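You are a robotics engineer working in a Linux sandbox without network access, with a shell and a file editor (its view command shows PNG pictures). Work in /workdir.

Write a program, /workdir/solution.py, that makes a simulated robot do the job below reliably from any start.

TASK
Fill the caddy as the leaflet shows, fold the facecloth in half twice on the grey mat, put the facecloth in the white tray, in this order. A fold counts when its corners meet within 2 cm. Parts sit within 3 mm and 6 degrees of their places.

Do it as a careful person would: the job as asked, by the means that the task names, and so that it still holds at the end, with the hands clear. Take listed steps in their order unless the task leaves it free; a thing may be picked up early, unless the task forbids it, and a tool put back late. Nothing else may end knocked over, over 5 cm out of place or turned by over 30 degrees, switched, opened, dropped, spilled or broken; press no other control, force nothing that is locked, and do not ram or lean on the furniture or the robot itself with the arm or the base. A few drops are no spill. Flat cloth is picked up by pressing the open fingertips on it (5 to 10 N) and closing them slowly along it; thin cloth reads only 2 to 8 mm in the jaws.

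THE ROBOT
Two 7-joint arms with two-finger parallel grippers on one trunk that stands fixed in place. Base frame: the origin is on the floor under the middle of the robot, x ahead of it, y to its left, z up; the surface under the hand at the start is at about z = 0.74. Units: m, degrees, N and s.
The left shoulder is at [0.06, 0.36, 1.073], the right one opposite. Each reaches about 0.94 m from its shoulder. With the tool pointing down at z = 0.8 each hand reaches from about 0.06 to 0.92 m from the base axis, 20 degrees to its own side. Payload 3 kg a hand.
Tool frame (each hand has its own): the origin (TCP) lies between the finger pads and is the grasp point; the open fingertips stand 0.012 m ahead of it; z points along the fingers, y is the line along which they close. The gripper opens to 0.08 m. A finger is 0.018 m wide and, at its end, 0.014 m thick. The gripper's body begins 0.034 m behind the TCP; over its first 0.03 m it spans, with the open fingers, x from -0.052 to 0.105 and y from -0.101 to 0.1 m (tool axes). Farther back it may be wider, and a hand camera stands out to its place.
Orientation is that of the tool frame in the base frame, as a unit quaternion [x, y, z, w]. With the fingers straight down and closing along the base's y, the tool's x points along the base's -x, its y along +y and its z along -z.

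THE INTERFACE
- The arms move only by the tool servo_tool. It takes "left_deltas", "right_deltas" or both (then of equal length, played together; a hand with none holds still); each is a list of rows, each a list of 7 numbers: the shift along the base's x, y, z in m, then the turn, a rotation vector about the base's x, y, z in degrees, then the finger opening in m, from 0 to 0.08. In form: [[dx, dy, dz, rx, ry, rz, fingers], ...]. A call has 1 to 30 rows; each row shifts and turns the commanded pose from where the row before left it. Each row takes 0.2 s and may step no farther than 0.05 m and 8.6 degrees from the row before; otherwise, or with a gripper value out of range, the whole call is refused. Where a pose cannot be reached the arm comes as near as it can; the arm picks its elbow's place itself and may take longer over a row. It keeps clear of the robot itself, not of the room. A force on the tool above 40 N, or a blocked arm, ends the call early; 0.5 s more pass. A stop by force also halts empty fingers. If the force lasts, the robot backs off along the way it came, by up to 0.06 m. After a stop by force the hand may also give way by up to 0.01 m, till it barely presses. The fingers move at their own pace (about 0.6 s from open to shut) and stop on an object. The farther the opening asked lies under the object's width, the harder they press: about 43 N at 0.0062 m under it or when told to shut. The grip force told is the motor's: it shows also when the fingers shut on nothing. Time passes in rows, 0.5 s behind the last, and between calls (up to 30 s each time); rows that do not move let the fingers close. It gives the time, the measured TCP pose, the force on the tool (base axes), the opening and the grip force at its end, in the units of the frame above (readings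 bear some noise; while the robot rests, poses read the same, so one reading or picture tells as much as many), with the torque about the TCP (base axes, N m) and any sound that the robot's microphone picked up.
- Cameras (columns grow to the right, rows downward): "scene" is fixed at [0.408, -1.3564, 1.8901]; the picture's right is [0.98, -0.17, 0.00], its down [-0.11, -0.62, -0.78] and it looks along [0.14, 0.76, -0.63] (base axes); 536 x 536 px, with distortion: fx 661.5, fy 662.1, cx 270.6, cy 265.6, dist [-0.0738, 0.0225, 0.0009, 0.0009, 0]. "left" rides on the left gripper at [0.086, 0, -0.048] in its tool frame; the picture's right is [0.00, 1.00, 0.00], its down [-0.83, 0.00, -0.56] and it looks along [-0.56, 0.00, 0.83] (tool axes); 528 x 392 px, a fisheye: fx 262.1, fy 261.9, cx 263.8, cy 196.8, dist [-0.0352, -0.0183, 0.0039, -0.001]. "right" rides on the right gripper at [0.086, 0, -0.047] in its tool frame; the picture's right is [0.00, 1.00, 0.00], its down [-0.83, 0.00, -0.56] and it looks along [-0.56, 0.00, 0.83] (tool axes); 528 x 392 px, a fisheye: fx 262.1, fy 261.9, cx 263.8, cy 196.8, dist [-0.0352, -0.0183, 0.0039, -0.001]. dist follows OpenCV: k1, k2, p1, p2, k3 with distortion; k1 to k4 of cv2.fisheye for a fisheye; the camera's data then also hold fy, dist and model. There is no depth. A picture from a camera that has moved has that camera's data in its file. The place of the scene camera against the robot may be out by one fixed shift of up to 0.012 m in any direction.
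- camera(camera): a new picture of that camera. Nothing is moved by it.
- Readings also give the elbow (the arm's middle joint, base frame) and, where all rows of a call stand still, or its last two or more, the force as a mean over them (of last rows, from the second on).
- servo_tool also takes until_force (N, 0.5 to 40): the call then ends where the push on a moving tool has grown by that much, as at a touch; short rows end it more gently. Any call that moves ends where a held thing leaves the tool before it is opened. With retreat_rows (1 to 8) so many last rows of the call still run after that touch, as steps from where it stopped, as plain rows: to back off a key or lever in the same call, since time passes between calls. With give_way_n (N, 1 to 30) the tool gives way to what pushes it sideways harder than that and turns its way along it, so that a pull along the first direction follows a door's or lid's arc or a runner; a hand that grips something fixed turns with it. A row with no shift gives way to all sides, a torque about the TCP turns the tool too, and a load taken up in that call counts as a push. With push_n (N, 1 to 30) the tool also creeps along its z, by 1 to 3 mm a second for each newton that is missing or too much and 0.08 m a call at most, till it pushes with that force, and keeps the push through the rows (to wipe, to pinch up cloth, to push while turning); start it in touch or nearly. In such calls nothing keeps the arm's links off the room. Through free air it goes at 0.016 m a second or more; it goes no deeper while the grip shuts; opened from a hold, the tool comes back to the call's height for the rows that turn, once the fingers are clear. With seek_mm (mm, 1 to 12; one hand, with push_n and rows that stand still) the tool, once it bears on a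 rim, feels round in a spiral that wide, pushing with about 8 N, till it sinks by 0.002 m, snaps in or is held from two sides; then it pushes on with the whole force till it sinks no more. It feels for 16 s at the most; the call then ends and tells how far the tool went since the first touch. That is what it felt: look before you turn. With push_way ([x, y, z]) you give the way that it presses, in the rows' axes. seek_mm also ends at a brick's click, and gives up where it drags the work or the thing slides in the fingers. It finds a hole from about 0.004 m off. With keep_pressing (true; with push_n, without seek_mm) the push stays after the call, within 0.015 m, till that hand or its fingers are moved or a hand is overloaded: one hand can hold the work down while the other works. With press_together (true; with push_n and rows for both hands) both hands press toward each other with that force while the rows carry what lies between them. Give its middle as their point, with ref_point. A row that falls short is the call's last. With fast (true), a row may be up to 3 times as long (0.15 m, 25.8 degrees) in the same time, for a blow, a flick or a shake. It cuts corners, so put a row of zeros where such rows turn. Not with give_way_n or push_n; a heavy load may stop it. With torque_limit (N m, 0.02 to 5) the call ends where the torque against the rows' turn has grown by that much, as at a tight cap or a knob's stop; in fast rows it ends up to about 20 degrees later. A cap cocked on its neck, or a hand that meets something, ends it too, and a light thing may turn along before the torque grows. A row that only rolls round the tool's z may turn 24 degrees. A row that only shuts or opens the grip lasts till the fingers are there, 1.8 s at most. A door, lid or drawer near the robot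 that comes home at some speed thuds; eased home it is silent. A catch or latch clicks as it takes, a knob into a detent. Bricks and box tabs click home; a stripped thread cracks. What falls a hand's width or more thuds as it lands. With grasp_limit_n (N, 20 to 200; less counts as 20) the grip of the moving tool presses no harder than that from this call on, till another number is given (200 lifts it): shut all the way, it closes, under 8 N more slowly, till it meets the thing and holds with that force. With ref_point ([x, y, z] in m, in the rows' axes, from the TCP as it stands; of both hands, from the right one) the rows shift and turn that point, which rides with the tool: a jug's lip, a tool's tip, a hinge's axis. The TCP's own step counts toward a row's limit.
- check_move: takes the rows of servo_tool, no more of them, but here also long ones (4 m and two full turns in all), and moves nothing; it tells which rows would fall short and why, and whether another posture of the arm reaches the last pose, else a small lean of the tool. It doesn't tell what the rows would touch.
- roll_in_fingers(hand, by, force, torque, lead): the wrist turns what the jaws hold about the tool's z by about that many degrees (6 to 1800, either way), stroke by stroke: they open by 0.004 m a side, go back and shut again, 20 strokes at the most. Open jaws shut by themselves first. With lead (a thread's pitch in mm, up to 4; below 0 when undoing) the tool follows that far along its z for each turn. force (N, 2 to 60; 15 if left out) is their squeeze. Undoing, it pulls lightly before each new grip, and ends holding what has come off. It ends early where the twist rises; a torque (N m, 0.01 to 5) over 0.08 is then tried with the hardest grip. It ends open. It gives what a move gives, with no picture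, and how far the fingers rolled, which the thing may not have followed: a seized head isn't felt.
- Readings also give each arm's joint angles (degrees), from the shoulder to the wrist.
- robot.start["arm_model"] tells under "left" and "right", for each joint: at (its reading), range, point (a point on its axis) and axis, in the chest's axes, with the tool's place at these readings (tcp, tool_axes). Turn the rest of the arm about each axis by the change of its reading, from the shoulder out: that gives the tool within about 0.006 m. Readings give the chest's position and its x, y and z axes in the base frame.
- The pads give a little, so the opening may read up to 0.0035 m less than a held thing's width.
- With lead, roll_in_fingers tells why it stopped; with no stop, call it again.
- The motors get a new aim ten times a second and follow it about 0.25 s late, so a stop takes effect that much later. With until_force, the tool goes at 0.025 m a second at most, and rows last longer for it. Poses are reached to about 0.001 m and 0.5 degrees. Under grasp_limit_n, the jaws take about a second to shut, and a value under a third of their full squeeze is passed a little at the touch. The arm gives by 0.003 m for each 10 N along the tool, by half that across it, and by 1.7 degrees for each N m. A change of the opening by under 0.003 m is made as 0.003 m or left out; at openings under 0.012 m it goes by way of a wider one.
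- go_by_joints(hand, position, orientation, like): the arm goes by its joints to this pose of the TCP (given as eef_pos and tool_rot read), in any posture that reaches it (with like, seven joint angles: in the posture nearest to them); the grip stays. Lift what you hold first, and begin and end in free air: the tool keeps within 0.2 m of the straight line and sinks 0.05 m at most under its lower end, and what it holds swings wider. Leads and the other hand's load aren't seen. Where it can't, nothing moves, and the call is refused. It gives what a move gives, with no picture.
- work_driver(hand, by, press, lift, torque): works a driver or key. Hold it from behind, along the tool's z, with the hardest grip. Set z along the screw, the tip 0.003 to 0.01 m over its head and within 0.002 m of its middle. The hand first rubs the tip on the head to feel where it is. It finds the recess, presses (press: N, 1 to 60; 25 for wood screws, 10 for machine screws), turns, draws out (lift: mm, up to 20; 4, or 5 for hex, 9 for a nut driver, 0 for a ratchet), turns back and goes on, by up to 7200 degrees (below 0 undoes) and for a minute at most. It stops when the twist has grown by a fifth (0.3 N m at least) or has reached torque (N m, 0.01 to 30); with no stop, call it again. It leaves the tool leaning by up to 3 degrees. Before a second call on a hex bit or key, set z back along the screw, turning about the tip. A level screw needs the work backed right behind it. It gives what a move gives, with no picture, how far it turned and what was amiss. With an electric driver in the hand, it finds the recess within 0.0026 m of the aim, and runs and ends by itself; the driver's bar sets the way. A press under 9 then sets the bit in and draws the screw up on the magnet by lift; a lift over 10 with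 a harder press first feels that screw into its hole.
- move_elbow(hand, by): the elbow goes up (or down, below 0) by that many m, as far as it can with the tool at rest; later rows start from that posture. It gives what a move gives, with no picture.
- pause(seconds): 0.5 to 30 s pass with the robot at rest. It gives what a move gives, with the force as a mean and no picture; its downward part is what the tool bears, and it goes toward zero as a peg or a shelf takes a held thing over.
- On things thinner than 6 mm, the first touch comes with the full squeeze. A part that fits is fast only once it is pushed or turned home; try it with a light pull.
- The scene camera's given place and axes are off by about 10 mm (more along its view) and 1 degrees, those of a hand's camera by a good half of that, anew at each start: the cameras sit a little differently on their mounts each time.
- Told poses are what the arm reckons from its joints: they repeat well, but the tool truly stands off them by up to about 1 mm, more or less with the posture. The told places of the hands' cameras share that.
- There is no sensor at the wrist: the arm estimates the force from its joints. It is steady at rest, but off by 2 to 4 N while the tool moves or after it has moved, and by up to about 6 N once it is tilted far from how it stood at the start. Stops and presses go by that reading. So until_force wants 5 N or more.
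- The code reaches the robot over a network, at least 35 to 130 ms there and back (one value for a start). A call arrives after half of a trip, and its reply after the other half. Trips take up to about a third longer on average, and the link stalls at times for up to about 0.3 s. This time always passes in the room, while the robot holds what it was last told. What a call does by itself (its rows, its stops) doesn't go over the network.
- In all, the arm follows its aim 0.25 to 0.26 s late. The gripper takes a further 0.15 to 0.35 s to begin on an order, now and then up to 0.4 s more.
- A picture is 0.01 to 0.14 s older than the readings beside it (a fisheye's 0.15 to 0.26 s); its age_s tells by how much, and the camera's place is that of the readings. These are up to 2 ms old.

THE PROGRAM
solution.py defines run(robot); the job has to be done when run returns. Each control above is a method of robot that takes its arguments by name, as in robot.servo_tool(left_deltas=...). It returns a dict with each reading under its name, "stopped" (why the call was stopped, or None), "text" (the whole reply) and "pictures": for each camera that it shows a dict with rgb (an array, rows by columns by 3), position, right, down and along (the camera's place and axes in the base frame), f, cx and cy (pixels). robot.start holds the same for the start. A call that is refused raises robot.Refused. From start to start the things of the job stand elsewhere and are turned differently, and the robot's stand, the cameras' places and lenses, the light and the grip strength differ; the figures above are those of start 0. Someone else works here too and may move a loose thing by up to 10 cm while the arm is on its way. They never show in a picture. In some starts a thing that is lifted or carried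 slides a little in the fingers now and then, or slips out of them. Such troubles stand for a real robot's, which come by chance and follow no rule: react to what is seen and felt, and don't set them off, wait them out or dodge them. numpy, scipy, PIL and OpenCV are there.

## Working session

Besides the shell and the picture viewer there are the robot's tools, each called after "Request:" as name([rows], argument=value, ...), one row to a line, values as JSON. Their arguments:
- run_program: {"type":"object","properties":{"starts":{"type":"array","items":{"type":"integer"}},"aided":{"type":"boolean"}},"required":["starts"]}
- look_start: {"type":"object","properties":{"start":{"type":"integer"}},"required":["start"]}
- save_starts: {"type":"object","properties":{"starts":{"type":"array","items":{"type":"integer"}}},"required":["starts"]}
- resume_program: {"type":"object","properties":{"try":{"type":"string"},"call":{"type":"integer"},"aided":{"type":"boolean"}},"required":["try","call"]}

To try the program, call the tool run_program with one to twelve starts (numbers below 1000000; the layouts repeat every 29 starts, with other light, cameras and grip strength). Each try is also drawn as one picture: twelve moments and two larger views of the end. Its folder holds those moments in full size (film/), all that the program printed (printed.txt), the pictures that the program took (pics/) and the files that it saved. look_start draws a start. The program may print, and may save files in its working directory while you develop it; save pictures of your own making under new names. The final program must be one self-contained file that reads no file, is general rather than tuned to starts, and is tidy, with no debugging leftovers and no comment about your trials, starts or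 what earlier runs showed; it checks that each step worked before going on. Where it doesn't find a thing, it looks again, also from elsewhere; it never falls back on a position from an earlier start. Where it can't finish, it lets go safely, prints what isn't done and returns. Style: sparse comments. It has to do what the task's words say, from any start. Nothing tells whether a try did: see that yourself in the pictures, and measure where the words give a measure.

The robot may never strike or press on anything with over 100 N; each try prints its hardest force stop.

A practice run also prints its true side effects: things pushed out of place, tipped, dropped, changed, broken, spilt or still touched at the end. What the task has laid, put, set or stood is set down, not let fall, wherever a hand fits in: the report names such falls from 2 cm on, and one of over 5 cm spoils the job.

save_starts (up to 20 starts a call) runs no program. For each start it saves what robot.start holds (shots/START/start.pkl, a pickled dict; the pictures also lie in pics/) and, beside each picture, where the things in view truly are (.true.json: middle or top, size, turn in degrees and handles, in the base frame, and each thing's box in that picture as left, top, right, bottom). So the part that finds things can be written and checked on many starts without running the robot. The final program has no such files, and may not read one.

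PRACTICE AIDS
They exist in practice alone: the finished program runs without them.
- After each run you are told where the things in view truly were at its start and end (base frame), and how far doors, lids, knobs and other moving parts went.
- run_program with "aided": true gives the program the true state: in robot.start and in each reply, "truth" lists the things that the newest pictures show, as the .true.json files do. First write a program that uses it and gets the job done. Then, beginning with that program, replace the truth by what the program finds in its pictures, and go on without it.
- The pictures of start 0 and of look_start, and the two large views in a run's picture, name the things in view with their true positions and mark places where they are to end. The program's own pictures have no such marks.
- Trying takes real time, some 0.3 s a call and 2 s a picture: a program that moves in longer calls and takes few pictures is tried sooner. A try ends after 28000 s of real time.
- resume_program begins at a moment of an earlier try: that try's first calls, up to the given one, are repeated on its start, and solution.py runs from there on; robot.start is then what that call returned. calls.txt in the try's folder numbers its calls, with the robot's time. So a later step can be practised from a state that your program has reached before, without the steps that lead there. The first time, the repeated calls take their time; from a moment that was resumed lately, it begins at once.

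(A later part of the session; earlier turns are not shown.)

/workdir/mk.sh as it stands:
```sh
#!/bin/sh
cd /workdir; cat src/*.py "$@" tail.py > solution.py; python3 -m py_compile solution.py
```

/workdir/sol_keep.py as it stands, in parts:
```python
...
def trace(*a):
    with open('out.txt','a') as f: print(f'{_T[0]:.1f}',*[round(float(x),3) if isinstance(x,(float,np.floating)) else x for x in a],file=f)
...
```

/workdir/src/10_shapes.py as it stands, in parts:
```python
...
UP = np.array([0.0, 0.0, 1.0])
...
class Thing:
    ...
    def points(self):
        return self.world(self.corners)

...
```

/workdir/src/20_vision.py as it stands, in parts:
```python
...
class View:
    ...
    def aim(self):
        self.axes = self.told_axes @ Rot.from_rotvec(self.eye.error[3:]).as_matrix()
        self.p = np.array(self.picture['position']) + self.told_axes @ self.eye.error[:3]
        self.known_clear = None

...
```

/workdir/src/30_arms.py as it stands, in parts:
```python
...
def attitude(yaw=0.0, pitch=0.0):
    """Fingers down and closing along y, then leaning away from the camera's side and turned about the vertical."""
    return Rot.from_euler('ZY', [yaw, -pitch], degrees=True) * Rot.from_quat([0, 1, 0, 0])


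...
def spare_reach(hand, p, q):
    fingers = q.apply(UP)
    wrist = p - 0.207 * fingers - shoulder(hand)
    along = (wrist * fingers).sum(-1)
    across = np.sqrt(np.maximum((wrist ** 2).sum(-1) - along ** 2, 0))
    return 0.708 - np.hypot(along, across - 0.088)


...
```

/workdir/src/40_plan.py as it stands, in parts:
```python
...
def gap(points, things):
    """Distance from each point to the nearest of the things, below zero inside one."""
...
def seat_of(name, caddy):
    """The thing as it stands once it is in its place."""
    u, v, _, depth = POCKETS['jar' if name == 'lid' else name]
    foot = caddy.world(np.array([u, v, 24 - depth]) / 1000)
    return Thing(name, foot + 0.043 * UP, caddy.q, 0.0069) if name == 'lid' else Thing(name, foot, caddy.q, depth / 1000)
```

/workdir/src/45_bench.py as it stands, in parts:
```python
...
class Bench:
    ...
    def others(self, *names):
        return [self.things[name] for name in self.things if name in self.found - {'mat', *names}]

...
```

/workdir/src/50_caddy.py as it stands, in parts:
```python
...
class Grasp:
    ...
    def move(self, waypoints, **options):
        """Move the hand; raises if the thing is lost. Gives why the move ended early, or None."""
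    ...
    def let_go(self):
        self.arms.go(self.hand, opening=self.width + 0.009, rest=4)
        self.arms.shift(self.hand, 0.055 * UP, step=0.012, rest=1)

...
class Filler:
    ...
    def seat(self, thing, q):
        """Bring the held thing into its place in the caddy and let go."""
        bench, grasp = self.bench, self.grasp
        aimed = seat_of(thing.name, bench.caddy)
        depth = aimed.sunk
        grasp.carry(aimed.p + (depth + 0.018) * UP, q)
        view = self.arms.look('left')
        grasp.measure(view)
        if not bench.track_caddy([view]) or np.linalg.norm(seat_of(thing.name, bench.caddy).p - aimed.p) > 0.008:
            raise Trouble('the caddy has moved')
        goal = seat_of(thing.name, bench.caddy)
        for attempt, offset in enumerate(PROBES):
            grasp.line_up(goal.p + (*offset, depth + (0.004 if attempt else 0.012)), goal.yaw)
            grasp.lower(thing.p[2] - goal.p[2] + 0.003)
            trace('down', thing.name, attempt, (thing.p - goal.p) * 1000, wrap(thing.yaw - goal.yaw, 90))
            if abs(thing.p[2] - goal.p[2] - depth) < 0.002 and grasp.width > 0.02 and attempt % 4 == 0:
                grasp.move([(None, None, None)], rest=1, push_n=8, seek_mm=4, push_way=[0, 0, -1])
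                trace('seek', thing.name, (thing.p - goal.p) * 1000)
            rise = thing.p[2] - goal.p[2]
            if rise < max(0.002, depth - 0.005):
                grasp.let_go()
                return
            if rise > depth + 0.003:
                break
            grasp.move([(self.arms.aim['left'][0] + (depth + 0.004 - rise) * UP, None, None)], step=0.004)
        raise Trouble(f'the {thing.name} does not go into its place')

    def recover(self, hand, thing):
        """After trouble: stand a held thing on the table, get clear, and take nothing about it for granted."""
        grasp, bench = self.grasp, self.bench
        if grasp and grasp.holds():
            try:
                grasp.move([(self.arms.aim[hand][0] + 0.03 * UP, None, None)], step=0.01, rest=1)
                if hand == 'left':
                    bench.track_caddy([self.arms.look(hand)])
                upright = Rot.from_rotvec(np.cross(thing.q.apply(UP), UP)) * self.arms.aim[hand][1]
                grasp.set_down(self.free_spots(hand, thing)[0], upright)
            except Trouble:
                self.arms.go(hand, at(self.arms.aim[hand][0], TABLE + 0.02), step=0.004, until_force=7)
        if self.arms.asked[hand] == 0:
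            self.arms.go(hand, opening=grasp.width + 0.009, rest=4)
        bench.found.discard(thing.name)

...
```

```bash
cd /workdir; grep "down brush" runs/051_start20/out.txt | head -2; python3 - <<'E'
def sub(f,a,b):
    s=open(f).read(); assert s.count(a)==1,(f,a,s.count(a)); open(f,'w').write(s.replace(a,b))
f='src/50_caddy.py'
sub(f,'''            if rise < max(0.002, depth - 0.005):
                grasp.let_go()
''','''            if rise < max(0.002, depth - 0.005):
                if thing.name == 'jar':
                    self.draw_near()
                grasp.let_go()
''')
sub(f,'''    def recover(self''','''    def draw_near(self):
        """Slide the caddy closer by the seated jar, if the brush's pocket is out of an upright hand's reach."""
        bench = self.bench
        short = -spare_reach('left', seat_of('brush', bench.caddy).p + 0.026 * UP, attitude())
        if short > 0.005:
            room = gap(np.vstack([thing.points() for thing in bench.others('caddy', 'jar', *bench.seated)]),
                       [bench.caddy]).min()
            by = np.array([-min(short + 0.012, room - 0.004, 0.04), 0, 0]).clip(None, 0)
            trace('pull', short, room, by * 1000)
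            self.grasp.move([(self.arms.aim['left'][0] + by, None, None)], step=0.004, rest=1)
            bench.caddy.p = bench.caddy.p + by

    def recover(self''')
E
./mk.sh; cat xb2.py | head -120; cat x2.py
```

```text
251.4 down brush 0 [-0.9  0.7 16.4] 0.036
307.3 down brush 0 [-0.1 -0.2 15.4] -0.085
import numpy as np, cv2, pickle, builtins
from scipy.spatial.transform import Rotation as Rot
def print(*a): builtins.print(*a,file=open("out.txt","a"))
HANDS=('left','right'); SIDE={'left':1,'right':-1}
DOWN=Rot.from_quat([0,1,0,0])
def ori(yaw=0,pitch=0,roll=0):
    return Rot.from_euler('ZYX',[yaw,-pitch,roll],degrees=True)*DOWN
def unit(v): return np.asarray(v,float)/np.linalg.norm(v)
def at(p,z): return np.array([p[0],p[1],z])
def stretch(h,p,q):
    z=q.apply([0,0,1]); d=np.asarray(p)-0.207*z-[0.06,0.36*SIDE[h],1.073]
    a=d@z; return np.hypot(a,np.linalg.norm(d-a*z)-0.088)
def lean(h,p,yaw,lo=0):
    for k in range(lo,31):
        if stretch(h,p,ori(yaw,k))<=0.706: return k
    return 30
class R:
    def __init__(s,robot):
        s.r=robot; s.st=robot.start; s.log=[]; s.T={}; s.upd(s.st); s.cmd={}; s.op={}
        for h in HANDS: s.sync(h); s.op[h]=0.0 if s.st[h+'_grip_force']>10 else s.st[h+'_opening']
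    def upd(s,a):
        for t in a.get('truth') or []:
            if isinstance(t,dict): s.T[t['name']]=t
    def meas(s,h): return np.array(s.st[h+'_eef_pos']),Rot.from_quat(s.st[h+'_tool_rot'])
    def sync(s,h): s.cmd[h]=s.meas(h)
    def move(s,paths,step=0.04,rest=0,quiet=False,**k):
        rows={h:[] for h in paths}
        for leg in zip(*paths.values()):
            D={}
            for h,(p,q,o) in zip(paths,leg):
                p0,q0=s.cmd[h]; p=p0 if p is None else np.array(p,float); q=q0 if q is None else q
                if o is not None: s.op[h]=o
                D[h]=(p-p0,(q*q0.inv()).as_rotvec(degrees=True)); s.cmd[h]=(p,q)
            n=int(max(1,*[np.ceil(max(np.linalg.norm(d)/step,np.linalg.norm(v)/8)) for d,v in D.values()]))
            for h,(d,v) in D.items(): rows[h]+=[[*(d/n),*(v/n),min(s.op[h],0.08)]]*n
        for h in paths: rows[h]+=[[0]*6+[min(s.op[h],0.08)]]*rest
        for i in range(0,len(rows[h]),30):
            s.st=s.r.servo_tool(**{h+'_deltas':rows[h][i:i+30] for h in paths},**k)
            if s.st['stopped']: break
        out=''
        for h in paths:
            e=s.meas(h)[0]-s.cmd[h][0]
            out+=f" {h[0]} {np.round(s.cmd[h][0],3)} e{np.round(e*1000,1)} F{s.st[h+'_contact_force']} op{s.st[h+'_opening']} g{s.st[h+'_grip_force']}"
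            if s.st['stopped'] or 'push_n' in k or (np.linalg.norm(e)>0.0015 and abs(s.st[h+'_contact_force'][2])<4.5): s.sync(h)
        if not quiet: print(round(s.st['time'],1),out,(s.st['stopped'] or '')[:70])
        return s.st['stopped']
    def go(s,h,p=None,q=None,op=None,**k): return s.move({h:[(p,q,op)]},**k)
    def pic(s,c,tag=''):
        a=s.r.camera(camera=c); s.upd(a)
        s.log.append(dict(tag=tag,cam=c,pic=a['pictures'][c],st={k:v for k,v in s.st.items() if k not in('pictures','truth')},truth=a.get('truth')))
        pickle.dump(s.log,open('log.pkl','wb'))
        return a['pictures'][c]
def corners(r):
    t=r.T['facecloth']; return np.array(t['own_corners'])[:,:2]
def show(r,tag):
    t=r.T['facecloth']; c=corners(r)
    print('##',tag,np.round(c*1000).astype(int).tolist(),'top',t['top_z'],'open',t['lies_open'],'| pairs',np.round((c[[3,2]]-c[[0,1]])*1000).tolist(),'max',round(1000*max(np.linalg.norm(a-b) for a in c for b in c)))
def quad(r):
    c=corners(r); ce=c.mean(0)
    far=c[c[:,0]>ce[0]]; far=far[np.argsort(-far[:,1])]; near=c[c[:,0]<ce[0]]; near=near[np.argsort(-near[:,1])]
    ex=unit(far.mean(0)-near.mean(0)); ey=np.array([-ex[1],ex[0]]); yaw=np.degrees(np.arctan2(ex[1],ex[0]))
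    return dict(left=far[0],right=far[1]),dict(left=near[0],right=near[1]),ex,ey,yaw
def touch(r,P,Q,w,z=0.766):
    r.move({h:[(at(P[h],0.86),Q[h],w),(at(P[h],z+0.02),None,None)] for h in P})
    r.move({h:[(at(P[h],z),None,None)] for h in P},step=0.01)
def pinch(r,P,Q,w,shift,f=9,n=8,z=0.766):
    touch(r,P,Q,w,z)
    r.move({h:[(None,None,w)]*6 for h in P},push_n=f,push_way=[0,0,-1])
    r.move({h:[(None,None,w)]+[(r.cmd[h][0]+at(shift[h],0)*max(i-1,0)/n,None,w*max(0,1-i/n)) for i in range(1,n+2)]+[(None,None,0)]*3 for h in P},push_n=f,push_way=[0,0,-1])
    r.move({h:[(None,None,0)] for h in P})
def top(r,tag,y=None):
    y=r.T['facecloth']['centre'][1] if y is None else y
    r.move({'left':[(at(r.cmd['left'][0]+[0,0.05,0],0.93),None,None),([0.5,0.38,0.97],ori(0),0.08)],'right':[(at(r.cmd['right'][0],0.93),None,None),([0.64,y,0.93],ori(0),0.08)]},rest=2); r.pic('right',tag); show(r,tag)
def drag(r):
    far,near,ex,ey,yaw=quad(r); m=np.array(r.T['grey mat']['top'][:2])
    c=(sum(far.values())+sum(near.values()))/4; goal=m+[-0.02,-0.03]
    P={h:near[h]+ex*0.035-SIDE[h]*ey*0.035 for h in HANDS}
    E={h:goal+[(P[h]-c)@ex,(P[h]-c)@ey] for h in HANDS}
    print('drag',np.round(goal-c,3),round(yaw,1))
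    touch(r,P,{h:ori(yaw-45*SIDE[h]) for h in P},0.012)
    r.move({h:[(None,None,None)]*6 for h in P},push_n=6)
    r.move({h:[(at(E[h],r.cmd[h][0][2]),ori(-45*SIDE[h]),None)] for h in P},step=0.005,rest=2,push_n=6)
    print('goal',np.round(goal*1000))
def fold1(r,w,ins,sh,short,sweep,land=172,H=0.10):
    far,near,ex,ey,yaw=quad(r)
    d={h:unit(-ex-SIDE[h]*ey) for h in HANDS}
    P={h:far[h]+d[h]*(ins+w/2) for h in HANDS}
    L={h:lean(h,at(P[h],0.755),yaw-45*SIDE[h]) for h in HANDS}; print('lean',L)
    pinch(r,P,{h:ori(yaw-45*SIDE[h],L[h]) for h in P},w,{h:d[h]*sh*w/2 for h in P})
    for h in P: r.pic(h,'pinched')
    show(r,'pinched')
    G={h:r.cmd[h][0][:2] for h in P}; a=short[0]
    E={h:near[h]+ex*short[0]-SIDE[h]*ey*short[1] for h in P}
    ts=[5,15,30,45,60,75,90,105,120,135,150,162,land]
    def way(h,t):
        s=np.sin(np.radians(t)); k=np.clip(t-20,0,140)/140
        return at(G[h]+(E[h]-G[h])*(1-np.cos(np.radians(t)))/2-SIDE[h]*ey*0.008*s**.5,0.757+H*s),ori(yaw-SIDE[h]*(45+k*(84 if h=='left' else 77)),L[h]*(1-k)),0
    if r.move({h:[way(h,t) for t in ts] for h in P},step=0.02,rest=2): return
    for h in P: r.pic(h,'down')
    r.move({h:[(None,None,0.035)] for h in P},rest=3)
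    for h in P: r.pic(h,'open')
    if sweep: r.move({h:[(r.cmd[h][0]+at(unit(-ex+SIDE[h]*ey)*sweep,0.004),None,None)] for h in P},step=0.01)
    r.move({h:[(r.cmd[h][0]+[0,0,0.06],None,None)] for h in P},step=0.02)
def tilt(q,d,a):
    return Rot.from_rotvec(np.radians(a)*np.array([-d[1],d[0],0]))*q
def lay(r,END,Q,d,L,tl,zend,k=1.15,tag='',extra=0.0):
    hs=list(END); ss=np.linspace(L+0.025,zend-0.752,9)
    def way(h,s,e=extra): return at(END[h]-d*((s-ss[-1])*k+e),0.752+s),tilt(Q[h],d,tl*np.clip((L-s)/(L-ss[-1]),0,1)),0
    if r.move({h:[way(h,ss[0])] for h in hs},step=0.015,rest=3): return
    if tag: r.pic(hs[-1],tag+'hang')
    if r.move({h:[way(h,s) for s in ss[1:]]+[way(h,ss[-1],0)] for h in hs},step=0.012,rest=2): return
    if tag: r.pic(hs[-1],tag+'down')
    r.move({h:[(None,None,0.035)] for h in hs},rest=2)
    r.move({h:[(r.cmd[h][0]+at(d*0.02,0.06),None,None)] for h in hs},step=0.015)
def fold1m(r,w=0.055,ins=0.018,tl=15,bias={'left':0.003,'right':0.006}):
    far,near,ex,ey,yaw=quad(r); m=np.array(r.T['grey mat']['top'][:2])
    P={h:(far[h]+near[h])/2-SIDE[h]*ey*ins+ex*bias[h] for h in HANDS}
    r.move({h:[(at(P[h],0.9),ori(yaw+90*SIDE[h]),w)] for h in P})
    pinch(r,P,{h:ori(yaw+90*SIDE[h]) for h in P},w,{h:[0,0] for h in P})
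    if r.move({h:[(at(P[h]-SIDE[h]*ey*0.003,0.90),None,0)] for h in P},step=0.012): return
    half=np.linalg.norm(P['left']-P['right'])/2-0.003
    lay(r,{h:m+[-0.09,SIDE[h]*half] for h in P},{h:ori(90*SIDE[h]) for h in P},np.array([-1.,0]),0.142-w/2,tl,0.772)
def strip(r):
    c=corners(r); ce=np.array(r.T['facecloth']['centre'][:2])
    l=(c[0]+c[3])/2; rr=(c[1]+c[2])/2; ey=unit(l-rr); ex=np.array([ey[1],-ey[0]]); yaw=np.degrees(np.arctan2(ex[1],ex[0]))
    mid=(l+rr)/2
    return mid-ex*0.068,ex,ey,yaw,np.linalg.norm(l-rr)/2
def fold2m(r,w,dx,dy,extra,tl=15,f=9):
    m=np.array(r.T['grey mat']['top'][:2]); ce,ex,ey,yaw,half=strip(r); h='right'
    P={h:ce+ex*dx+ey*dy}
    pinch(r,P,{h:ori(yaw)},w,{h:[0,0]},f=f,z=0.770)
    r.pic(h,'2pinched')
    if r.move({h:[(at(P[h],0.92),None,0)]},step=0.012): return
    lay(r,{h:m+[-0.03+dx,-0.09]},{h:ori(0)},np.array([0,-1.]),0.16-w/2,tl,0.778,tag='2',extra=extra)
def fold2e(r,w,dx,short,ins=0.008,H=0.10):
    ce,ex,ey,yaw,half=strip(r); h='right'; G=ce+ex*dx+ey*(half-ins-w/2)
    pinch(r,{h:G},{h:ori(yaw)},w,{h:[0,0]},f=8,z=0.770); r.pic(h,'2pinched')
    E=ce+ex*dx-ey*(half-ins-w/2-short)
    def way(t): return at(G+(E-G)*(1-np.cos(np.radians(t)))/2,0.762+H*np.sin(np.radians(t))),None,0
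    r.move({h:[way(t) for t in (5,15,30,45,60,75,90)]},step=0.02,rest=1); r.pic(h,'2hang')
    r.move({h:[way(t) for t in (105,120,135,150,162,172)]},step=0.02,rest=2); r.pic(h,'2down')
    r.go(h,op=0.045,rest=3); r.go(h,r.cmd[h][0]+[0,0,0.06],step=0.015)
def carry(r,turn,w=0.078):
    h='right'; ce=np.array(r.T['facecloth']['centre'][:2]); t=r.T['white tray']; tc=np.array(t['centre'][:2])
    pinch(r,{h:ce},{h:ori(turn)},w,{h:[0,0]},f=10,z=0.778,n=10); z=r.cmd[h][0][2]; r.pic(h,'3pinched')
    if r.go(h,at(ce,0.87),step=0.012,rest=2): return
    r.pic(h,'3hang'); yaw=(t['yaw']+45)%90-45+turn
    L=lean(h,at(tc,0.77),yaw) if turn==0 else 0
    if r.go(h,at(tc,0.87),ori(yaw,L),step=0.02): return
    r.go(h,at(tc,z+0.010),step=0.012,rest=2); r.pic(h,'3down')
    r.move({h:[(None,None,0)]*4},push_n=5,push_way=[0,0,-1])
    r.move({h:[(None,None,o) for o in np.linspace(0.025,w,8)]+[(None,None,w)]*3},push_n=5,push_way=[0,0,-1])
    r.go(h,at(tc,0.85),step=0.015); r.go(h,at(tc-[0.06,0],0.93),ori(0),op=0.08,rest=2); r.pic(h,'top3'); show(r,'top3')
```

```bash
cd /workdir; cat x7.py; cat x8.py
```

```text
def land(r,END,Q,d,Lh,tl,zend,drag=0.09,k=1.05,tag='',hang=False):
    hs=list(END); z1=0.742+Lh-0.02; run=(z1-zend)*k
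    pts=[(run+drag,z1+0.04,0),(run,z1,0)]+[(run*(1-t),z1+(zend-z1)*t,tl*t) for t in (.25,.5,.75,1)]
    W=lambda h,p:(at(END[h]-d*p[0],p[1]),tilt(Q[h],d,p[2]),0)
    if r.move({h:[(at(r.cmd[h][0],max(r.cmd[h][0][2],z1+0.04)),Q[h],0),W(h,pts[0])] for h in hs},step=0.025,rest=4): return
    if hang: r.pic(hs[-1],tag[0]+'hang')
    if r.move({h:[W(h,p) for p in pts[1:]] for h in hs},step=0.014,rest=1): return
    r.pic(hs[-1],tag)
def edge(r,END,Q,Lh,tl,zend,tag=''):
    hs=list(END); d=np.array([1.,0]); x0=r.T['grey mat']['top'][0]-0.225; z1=0.742+Lh+0.02
    if r.move({h:[(at(r.cmd[h][0],max(r.cmd[h][0][2],z1)),None,0),([x0,END[h][1],z1],Q[h],0)] for h in hs},step=0.025,rest=4): return
    if r.move({h:[([x0,END[h][1],0.785],None,0),([x0+0.06,END[h][1],0.785],None,0),(at(END[h],zend),tilt(Q[h],d,tl),0)] for h in hs},step=0.016,rest=1): return
    r.pic(hs[-1],tag)
def release(r,hs,d,op=0.04):
    r.move({h:[(None,None,op)] for h in hs},rest=2)
    r.move({h:[(r.cmd[h][0]+at(d*0.02,0.06),None,None)] for h in hs},step=0.015)
def grab1(r,w,bl,br,ins=0.018):
    far,near,ex,ey,yaw=quad(r)
    P={h:(far[h]+near[h])/2-SIDE[h]*ey*ins+ex*b for h,b in zip(HANDS,(bl,br))}
    r.move({h:[(at(P[h],0.9),ori(yaw+90*SIDE[h]),w)] for h in P})
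    pinch(r,P,{h:ori(yaw+90*SIDE[h]) for h in P},w,{h:[0,0] for h in P},n=10)
    r.move({h:[(at(P[h]-SIDE[h]*ey*0.003,0.90),None,0)] for h in P},step=0.012)
    return np.linalg.norm(P['left']-P['right'])/2-0.003
def grab2(r,w,dx,dy,f=9):
    ce,ex,ey,yaw,half=strip(r); h='right'; P={h:ce+ex*dx+ey*dy}
    pinch(r,P,{h:ori(yaw)},w,{h:[0,0]},f=f,z=0.771,n=10)
    r.move({h:[(at(P[h],0.96),None,0)]},step=0.012)
def f1(r,sy=-0.02,bias=(0.003,0.006),w=0.055):
    m=np.array(r.T['grey mat']['top'][:2]); half=grab1(r,w,*bias)
    lay(r,{h:m+[-0.09,SIDE[h]*half+sy] for h in HANDS},{h:ori(90*SIDE[h]) for h in HANDS},np.array([-1.,0]),0.142-w/2,15,0.772)
def flipv(r,w,dx,beta,ins=0.014,short=0.008,zend=0.783,H=0.10,alpha=0):
    ce,ex,ey,yaw,half=strip(r); h='right'; G=ce+ex*dx+ey*(half-ins); q=ori(yaw-90)
    pinch(r,{h:G},{h:tilt(q,ey,alpha)},w,{h:[0,0]},f=9,z=0.770); r.pic(h,'2pinched')
    E=ce+ex*dx-ey*(half-ins-short)
    def way(t): return at(G+(E-G)*(1-np.cos(np.radians(t)))/2,0.762+(zend-0.762)*t/180+H*np.sin(np.radians(t))),tilt(q,-ey,-alpha+(alpha+beta)*np.clip((t-10)/130,0,1)),0
    r.move({h:[way(t) for t in (5,15,30,45,60,75,90)]},step=0.02,rest=1); r.pic(h,'2hang')
    r.move({h:[way(t) for t in (105,120,135,150,162,172,180)]},step=0.02,rest=2); r.pic(h,'2down'); r.pic('scene','2down')
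    r.go(h,op=0.07,rest=3); r.pic(h,'2open'); r.go(h,r.cmd[h][0]+at(-ey*0.04,0.04),step=0.015); top(r,'top2')
def scoop(r,a,s,press,dx=0.01,out=0.006,a2=None,tag='2'):
    ce,ex,ey,yaw,half=strip(r); h='right'; c=corners(r); a2=a if a2 is None else a2
    edge=max((c[0]-ce)@ey,(c[3]-ce)@ey)+0.0025; w=s+out
    def way(op,dz):
        b=a+(a2-a)*(1-op/w); sn,cs=np.sin(np.radians(b)),np.cos(np.radians(b)); o=max(op,0.008)
        return at(ce+ex*dx+ey*(edge-s+o/2*cs+0.012*sn),0.7405+0.012*cs+(o/2+0.014)*sn+dz),tilt(ori(yaw),ey,b),op
    r.move({h:[way(w,0.09),way(w,0.02)]}); r.move({h:[way(w,-press)]},step=0.006,rest=2); r.pic(h,tag+'touch')
    p=r.cmd[h]=way(w,-press)[:2]
    ops=list(np.arange(w-0.004,0.011,-0.004))+[0]
    r.move({h:[(None,None,ops[0])]+[(*way(o,-press)[:2],n) for o,n in zip(ops,ops[1:]+[0])]},rest=3); r.go(h,op=0); r.pic(h,tag+'pinched')
    r.sync(h); return ce,ex,ey,yaw,half
def flip5(r,sc,short=0.02,tl=20,zend=0.778,H=0.10,op=0.035):
    h='right'; ce,ex,ey,yaw,half=scoop(r,*sc); G=r.cmd[h][0][:2]; c=corners(r)
    E=G-ey*((G-(c[1]+c[2])/2)@ey-short); a=sc[0]
    def way(t): return at(G+(E-G)*(1-np.cos(np.radians(t)))/2,0.758+(zend-0.758)*t/180+H*np.sin(np.radians(t))),tilt(ori(yaw),ey,a-(a+tl)*np.clip((t-10)/130,0,1)),0
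    r.move({h:[way(t) for t in (5,15,30,45,60,75,90)]},step=0.02,rest=1); r.pic(h,'2hang')
    r.move({h:[way(t) for t in (105,120,135,150,162,172,180)]},step=0.02,rest=2); r.pic(h,'2down')
    r.go(h,op=op,rest=3); r.pic(h,'2open'); r.go(h,r.cmd[h][0]+at(-ey*0.04,0.04),step=0.012); top(r,'top2')
def flip6(r,sc,short=0.02,tl=20,zend=0.778,H=0.10,op=0.035,ddx=0.004):
    h='right'
    for k in range(3):
        ce,ex,ey,yaw,half=scoop(r,*sc); G=r.cmd[h][0][:2]; c=corners(r)
        E=G-ey*((G-(c[1]+c[2])/2)@ey-short)+ex*ddx; a=sc[0]
        def way(t): return at(G+(E-G)*(1-np.cos(np.radians(t)))/2,0.758+(zend-0.758)*t/180+H*np.sin(np.radians(t))),tilt(ori(yaw),ey,a-(a+tl)*np.clip((t-10)/130,0,1)),0
        r.move({h:[way(t) for t in (5,15,30)]},step=0.02,rest=1)
        if r.st['right_opening']>0.003: break
        print('EMPTY'); r.go(h,op=0.05); top(r,'top1b')
    r.move({h:[way(t) for t in (45,60,75,90,105,120,135,150,162,172,180)]},step=0.02,rest=2); r.pic(h,'2down')
    r.go(h,op=op,rest=3); r.go(h,r.cmd[h][0]+at(-ey*0.04,0.04),step=0.012); top(r,'top2')
def pat(r,pts,f=12,tag='top2p'):
    h='right'; c=corners(r); o=(c[1]+c[2])/2
    for p in pts:
        P=o+p; r.move({h:[(at(P,0.82),ori(-90),0.03),(at(P,0.785),None,None)]})
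        r.move({h:[(None,None,None)]*10},push_n=f,push_way=[0,0,-1]); r.go(h,at(P,0.82))
    top(r,tag)
def carry(r,w=0.07,f=10,off=(0,0),turn=0):
    h='right'; ce=np.array(r.T['facecloth']['centre'][:2])+off; t=r.T['white tray']; tc=np.array(t['centre'][:2])
    pinch(r,{h:ce},{h:ori(turn)},w,{h:[0,0]},f=f,z=0.778,n=10); z=r.cmd[h][0][2]
    if r.go(h,at(ce,0.90),step=0.012,rest=2): return
    r.pic(h,'3hang'); ty=(t['yaw']+45)%90-45; p=tc+Rot.from_euler('z',ty,degrees=True).apply([*off,0])[:2]
    L=lean(h,at(p,0.77),ty+turn)
    if r.go(h,at(p,0.90),ori(ty+turn,L),step=0.02): return
    r.move({h:[(at(p,0.86),None,None),(at(p,z+0.010),None,None)]},step=0.01,rest=2)
    r.move({h:[(None,None,0)]*4},push_n=f,push_way=[0,0,-1])
    r.move({h:[(None,None,o) for o in np.linspace(0.025,0.08,10)]+[(None,None,0.08)]*3},push_n=f,push_way=[0,0,-1])
    r.go(h,at(p,0.85),step=0.015); r.go(h,at(tc-[0.06,0],0.93),ori(0),op=0.08,rest=2); r.pic(h,'top3'); print('VAR3 trayyaw',round(ty),'lean',L)
def rot2(v,a): a=np.radians(a); return np.array([v[0]*np.cos(a)-v[1]*np.sin(a),v[0]*np.sin(a)+v[1]*np.cos(a)])
def scoop4(r,E,o,s,a,zin,out=0.006,yaw=None,tag='3',h='right',zout=None):
    """E edge point, o outward unit; zin commanded height of inner fingertip"""
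    if yaw is None: yaw=(np.degrees(np.arctan2(o[1],o[0]))-90+90)%180-90
    w=s+out; sn,cs=np.sin(np.radians(a)),np.cos(np.radians(a))
    def way(op,dz):
        g=max(op,0.012); return at(E+o*(-s+g/2*cs+0.012*sn),zin-g/2*sn+0.012*cs+dz),tilt(ori(yaw),o,a),op
    r.move({h:[way(w,0.09),way(w,0.025)]}); r.move({h:[way(w,0)]},step=0.006,rest=2); r.pic(h,tag+'touch')
    r.cmd[h]=way(w,0)[:2]; ops=list(np.arange(w-0.004,0.013,-0.004))+[0]
    r.move({h:[(None,None,ops[0])]+[(*way(g,0)[:2],n) for g,n in zip(ops,ops[1:]+[0])]},rest=3); r.go(h,op=0); r.pic(h,tag+'pinched'); r.sync(h)
    return yaw
def carry2(r,kind,s,a,zin,yaw=None,turn=0,k=1.15,op=0.045,tl=0,dz=0.008):
    h='right'; c=corners(r); ce=np.array(r.T['facecloth']['centre'][:2]); t=r.T['white tray']; tc=np.array(t['centre'][:2])
    ymin=c[:,1].min(); xmax=c[:,0].max()
    E,o,Lh={'corner':(np.array([xmax-0.003,ymin+0.003]),unit([1,-1]),0.205),'right':(np.array([xmax-0.055,ymin-0.0025]),np.array([0,-1.]),0.16),
         'far':(np.array([xmax+0.0025,ymin+0.07]),np.array([1,0.]),0.145),'left':(np.array([xmax-0.07,c[1,1]+0.153]),np.array([0,1.]),0.16)}[kind]
    yaw=scoop4(r,E,o,s,a,zin,yaw=yaw); G=r.cmd[h][0].copy(); L=Lh-s
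    q=r.cmd[h][1]
    if r.move({h:[(at(G[:2]-o*L*u*0.9,G[2]+L*u),tilt(ori(yaw),o,a*(1-u)),0) for u in (.25,.5,.75,1)]+[(at(G[:2]-o*L*0.9,G[2]+L+0.06),None,0)]},step=0.014,rest=2): return
    r.pic(h,'3hang'); r.pic('scene','3hang')
    ty=(t['yaw']+45)%90-45+turn; END=tc+rot2(G[:2]-ce,ty); d=rot2(o,ty); Q=ori(yaw+ty); ze=G[2]+dz
    if r.move({h:[(at(END-d*L*k,ze+L+0.05),Q,0)]},step=0.02,rest=3): return
    if r.move({h:[(at(END-d*L*k*u,ze+L*u),tilt(Q,d,(a+tl)*(1-u)),0) for u in (1,.75,.5,.25,0)]},step=0.012,rest=2): return
    r.pic(h,'3down'); r.go(h,op=op,rest=3); r.go(h,r.cmd[h][0]+at(d*0.02,0.07),step=0.012)
    r.go(h,at(tc-[0.06,0],0.93),ori(0),op=0.08,rest=2); r.pic(h,'top3'); print('VAR3 trayyaw',round(ty))
def square(r,ys,z=0.744,xs=(-0.015,),tag='top2s'):
    h='right'; c=corners(r); c1=c[1].copy()
    for y in ys:
        for x in xs:
            P=np.array([c1[0]+x,c1[1]+y-0.011])
            r.move({h:[(at(P-[0,0.022],0.80),ori(-90),0.0),(at(P-[0,0.022],z+0.012),None,None)]},step=0.02)
            r.move({h:[(at(P,z+0.012),None,None)]},step=0.004,rest=1); r.pic(h,'push')
            r.move({h:[(at(P-[0,0.02],z+0.012),None,None),(at(P-[0,0.02],0.80),None,None)]},step=0.012); r.pic(h,tag)
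def scoop5(r,E,o,s,D,bmax,out=0.02,press=0.004,yaw=None,tag='3',h='right'):
    """E on the bottom layer's edge; inner tip D over the mat; outer finger stays on the mat"""
    if yaw is None: yaw=(np.degrees(np.arctan2(o[1],o[0])))%180-90
    w=min(s+out,0.08)
    def way(op,dz):
        g=max(op,0.012); b=min(np.arcsin(min(D/(g+0.014),1)),np.radians(bmax)); sn,cs=np.sin(b),np.cos(b)
        return at(E+o*(-s+g/2*cs+0.012*sn),0.7405+D-g/2*sn+0.012*cs+dz),tilt(ori(yaw),o,np.degrees(b)),op
    r.move({h:[way(w,0.07),way(w,0.025)]}); r.move({h:[way(w,-press)]},step=0.006,rest=2); r.pic(h,tag+'touch')
    r.cmd[h]=way(w,-press)[:2]; ops=list(np.arange(w-0.004,0.013,-0.004))+[0]
    r.move({h:[(None,None,ops[0])]+[(*way(g,-press)[:2],n) for g,n in zip(ops,ops[1:]+[0])]},rest=3); r.go(h,op=0); r.sync(h)
    return yaw
def probe(r,kind,s,D,bmax,**k):
    h='right'; c=corners(r); c1=c[1]
    E,o,yaw={'corner':(c1,unit([1,-1]),45),'right':(c1+[-0.022,-0.0025],np.array([0,-1.]),0),'far':(c1+[0.0025,0.02],np.array([1,0.]),-80)}[kind]
    print('VAR',kind,s,D,bmax,k); scoop5(r,E,o,s,D,bmax,yaw=yaw,**k); p=r.cmd[h][0].copy()
    r.go(h,p+at(-o*0.01,0.025),step=0.012,rest=1); r.pic(h,'3up'); r.go(h,p+[0,0,0.006],step=0.012); r.go(h,op=0.05,rest=2); r.go(h,p+at(o*0.02,0.06),step=0.012,rest=2); r.pic(h,'top2r')
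def unscoop(r,d,yaw,a0,a1,ztip,w,h='right'):
    """reverse of a scoop: the trailing finger stays, the leading one goes off along d"""
    p=r.cmd[h][0]; E=p[:2]-d*(0.003+0.012*np.sin(np.radians(a0)))
    def way(op,u):
        b=np.radians(a0+(a1-a0)*u); g=max(op,0.006)
        return at(E+d*(g/2*np.cos(b)+0.012*np.sin(b)),ztip+0.012*np.cos(b)-g/2*np.sin(b)),tilt(ori(yaw),d,np.degrees(b))
    ops=[0.012,0.016]+list(np.arange(0.020,w+0.001,0.005))
    r.move({h:[(*way(0,0),0)]},step=0.006)
    r.move({h:[(None,None,ops[0])]+[(*way(g,i/(len(ops)-1)),n) for i,(g,n) in enumerate(zip(ops,ops[1:]+ops[-1:]))]},rest=2); r.pic(h,'open')
    r.go(h,r.cmd[h][0]+[0,0,0.05],step=0.012)
def flip7(r,sc,short,pin,tl=20,zend=0.778,H=0.10,op=0.035,ddx=0.004):
    h='right'
    ce,ex,ey,yaw,half=scoop(r,*sc); G=r.cmd[h][0][:2]; c=corners(r)
    E=G-ey*((G-(c[1]+c[2])/2)@ey-short)+ex*ddx; a=sc[0]
    def way(t): return at(G+(E-G)*(1-np.cos(np.radians(t)))/2,0.758+(zend-0.758)*t/180+H*np.sin(np.radians(t))),tilt(ori(yaw),ey,a-(a+tl)*np.clip((t-10)/130,0,1)),0
    r.move({h:[way(t) for t in (5,15,30,45,60,75,90,105,120,135,150,162,172,180)]},step=0.02,rest=2); r.pic(h,'2down')
    if pin: unscoop(r,-ey,yaw,tl,0,0.757,sc[1]+0.012)
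    else: r.go(h,op=op,rest=3); r.go(h,r.cmd[h][0]+at(-ey*0.04,0.04),step=0.012)
    top(r,'top2')
def carry3(r,fy,s,pin,turn=0,k=1.15):
    h='right'; c=corners(r); c1=c[1]; ce=np.array(r.T['facecloth']['centre'][:2]); t=r.T['white tray']; tc=np.array(t['centre'][:2]); o=np.array([1.,0])
    yaw=scoop5(r,c1+[0.0025,fy],o,s,0.011,15,out=0.026,yaw=-90); G=r.cmd[h][0].copy(); dg=unit(G[:2]-ce+o*0.03); L=np.linalg.norm(G[:2]-ce)+0.085; a=15
    if r.move({h:[(at(G[:2]-dg*L*u*0.9,G[2]+L*u),tilt(ori(yaw),o,a*(1-u)),0) for u in (.25,.5,.75,1)]+[(at(G[:2]-dg*L*0.9,G[2]+L+0.06),None,0)]},step=0.014,rest=2): return
    r.pic(h,'3hang'); ty=(t['yaw']+45)%90-45
    if np.linalg.norm(tc-[0.06,-0.36])>0.72: ty+=90
    END=tc+rot2(G[:2]-ce,ty); d=rot2(dg,ty); o=rot2(o,ty); Q=ori(yaw+ty); ze=0.774
    if r.move({h:[(at(END-d*L*k,ze+L+0.05),Q,0)]},step=0.02,rest=3): return
    if r.move({h:[(at(END-d*L*k*u,ze+L*u),tilt(Q,o,a*(1-u)),0) for u in (1,.75,.5,.25,0)]},step=0.012,rest=2): return
    r.pic(h,'3down')
    if pin: unscoop(r,o,yaw+ty,a,5,0.761,s+0.02)
    else: r.go(h,op=0.045,rest=3); r.go(h,r.cmd[h][0]+at(o*0.02,0.07),step=0.012)
    r.go(h,at(tc-[0.06,0],0.93),ori(0),op=0.08,rest=2); r.pic(h,'top3'); print('VAR3 trayyaw',round(ty))
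def rollc(r,z,dy,x0,v,yaw=-90,op=0.0):
    h='right'; c=corners(r); P=c[1]+[x0,dy]; print('VAR roll',z,dy,x0,v)
    r.move({h:[(at(P,0.79),ori(yaw),op)]},step=0.03); r.move({h:[(at(P,z+0.012),None,None)]},step=0.008,rest=1)
    r.move({h:[(at(P+v,z+0.012),None,None)]},step=0.004,rest=1); r.pic(h,'1roll')
    r.go(h,at(P+v,0.80),step=0.012,rest=2); r.pic(h,'top1r')
def side(r,tag):
    h='right'; c=corners(r); r.move({h:[(at(r.cmd[h][0],0.86),None,None),(at(c[1]+[-0.09,-0.01],0.80),ori(90,0),0.08)]},rest=2); r.pic(h,tag)
def relay(r,dy,v,H=0.08,s=0.034):
    h='right'; c=corners(r); o=np.array([1.,0]); print('VAR relay',dy,v,H)
    E=np.array([c[2][0]+0.0025,c[2][1]+dy]); w=s+0.008; a=3; sn,cs=np.sin(np.radians(a)),np.cos(np.radians(a))
    def way(op,dz):
        g=max(op,0.008); return at(E+o*(-s+g/2*cs+0.012*sn),0.7465-g/2*sn+0.012*cs+dz),tilt(ori(-90),o,a),op
    r.move({h:[way(w,0.07),way(w,0.02)]}); r.move({h:[way(w,0)]},step=0.006,rest=2); r.pic(h,'1touch')
    r.cmd[h]=way(w,0)[:2]; ops=list(np.arange(w-0.004,0.011,-0.004))+[0]
    r.move({h:[(None,None,ops[0])]+[(*way(g,0)[:2],n) for g,n in zip(ops,ops[1:]+[0])]},rest=3); r.go(h,op=0); r.sync(h); G=r.cmd[h][0].copy()
    R0=0.11
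    def arc(t,u): return G+at(v,0)*u+[-R0*(1-np.cos(np.radians(t))),0,R0*np.sin(np.radians(t))*0.92],None,0
    T=np.degrees(np.arcsin(H/R0)); r.move({h:[arc(t,t/T) for t in np.linspace(0,T,5)[1:]]},step=0.012,rest=2); r.pic(h,'1up')
    r.move({h:[arc(t,1) for t in np.linspace(T,4,5)[1:]]},step=0.012,rest=1); r.pic(h,'1down')
    unscoop(r,o,-90,a,0,0.748,s+0.012); r.pic(h,'top1r')
def side2(r,tag):
    h='right'; c=corners(r); r.move({h:[(at(r.cmd[h][0],0.88),None,None),(at(c[1]+[-0.115,0.0],0.88),ori(85),0.08)]}); r.go(h,at(c[1]+[-0.115,0.012],0.79),ori(85),rest=2); r.pic(h,tag); r.go(h,at(r.cmd[h][0],0.86))
def iron(r,dy,x0,v,f):
    h='right'; c=corners(r); P=c[1]+[x0,dy]; print('VAR iron',dy,x0,v,f)
    r.move({h:[(at(P,0.79),ori(0),0)]},step=0.03); r.move({h:[(at(P,0.764),None,None)]},step=0.008,rest=1)
    r.move({h:[(None,None,None)]*6},push_n=f,push_way=[0,0,-1]); r.pic(h,'1press')
    r.move({h:[(r.cmd[h][0]+at(v,0),None,None)]},step=0.004,rest=1); r.pic(h,'1roll')
    r.go(h,at(P+v,0.80),step=0.012,rest=2); r.pic(h,'top1r')
def band(r,dy,v,lap=0.005,z=0.7425):
    h='right'; c=corners(r); P=c[2]+[0.0025-lap+0.009,dy]; print('VAR band',dy,v,lap)
    r.move({h:[(at(P,0.79),ori(0),0)]},step=0.03); r.move({h:[(at(P,z+0.012),None,None)]},step=0.008,rest=2); r.pic(h,'1press')
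    r.move({h:[(r.cmd[h][0]+at(v,0),None,None)]},step=0.004,rest=1); r.pic(h,'1roll')
    r.go(h,at(P+v,0.80),step=0.012,rest=2); r.pic(h,'top1r')
```

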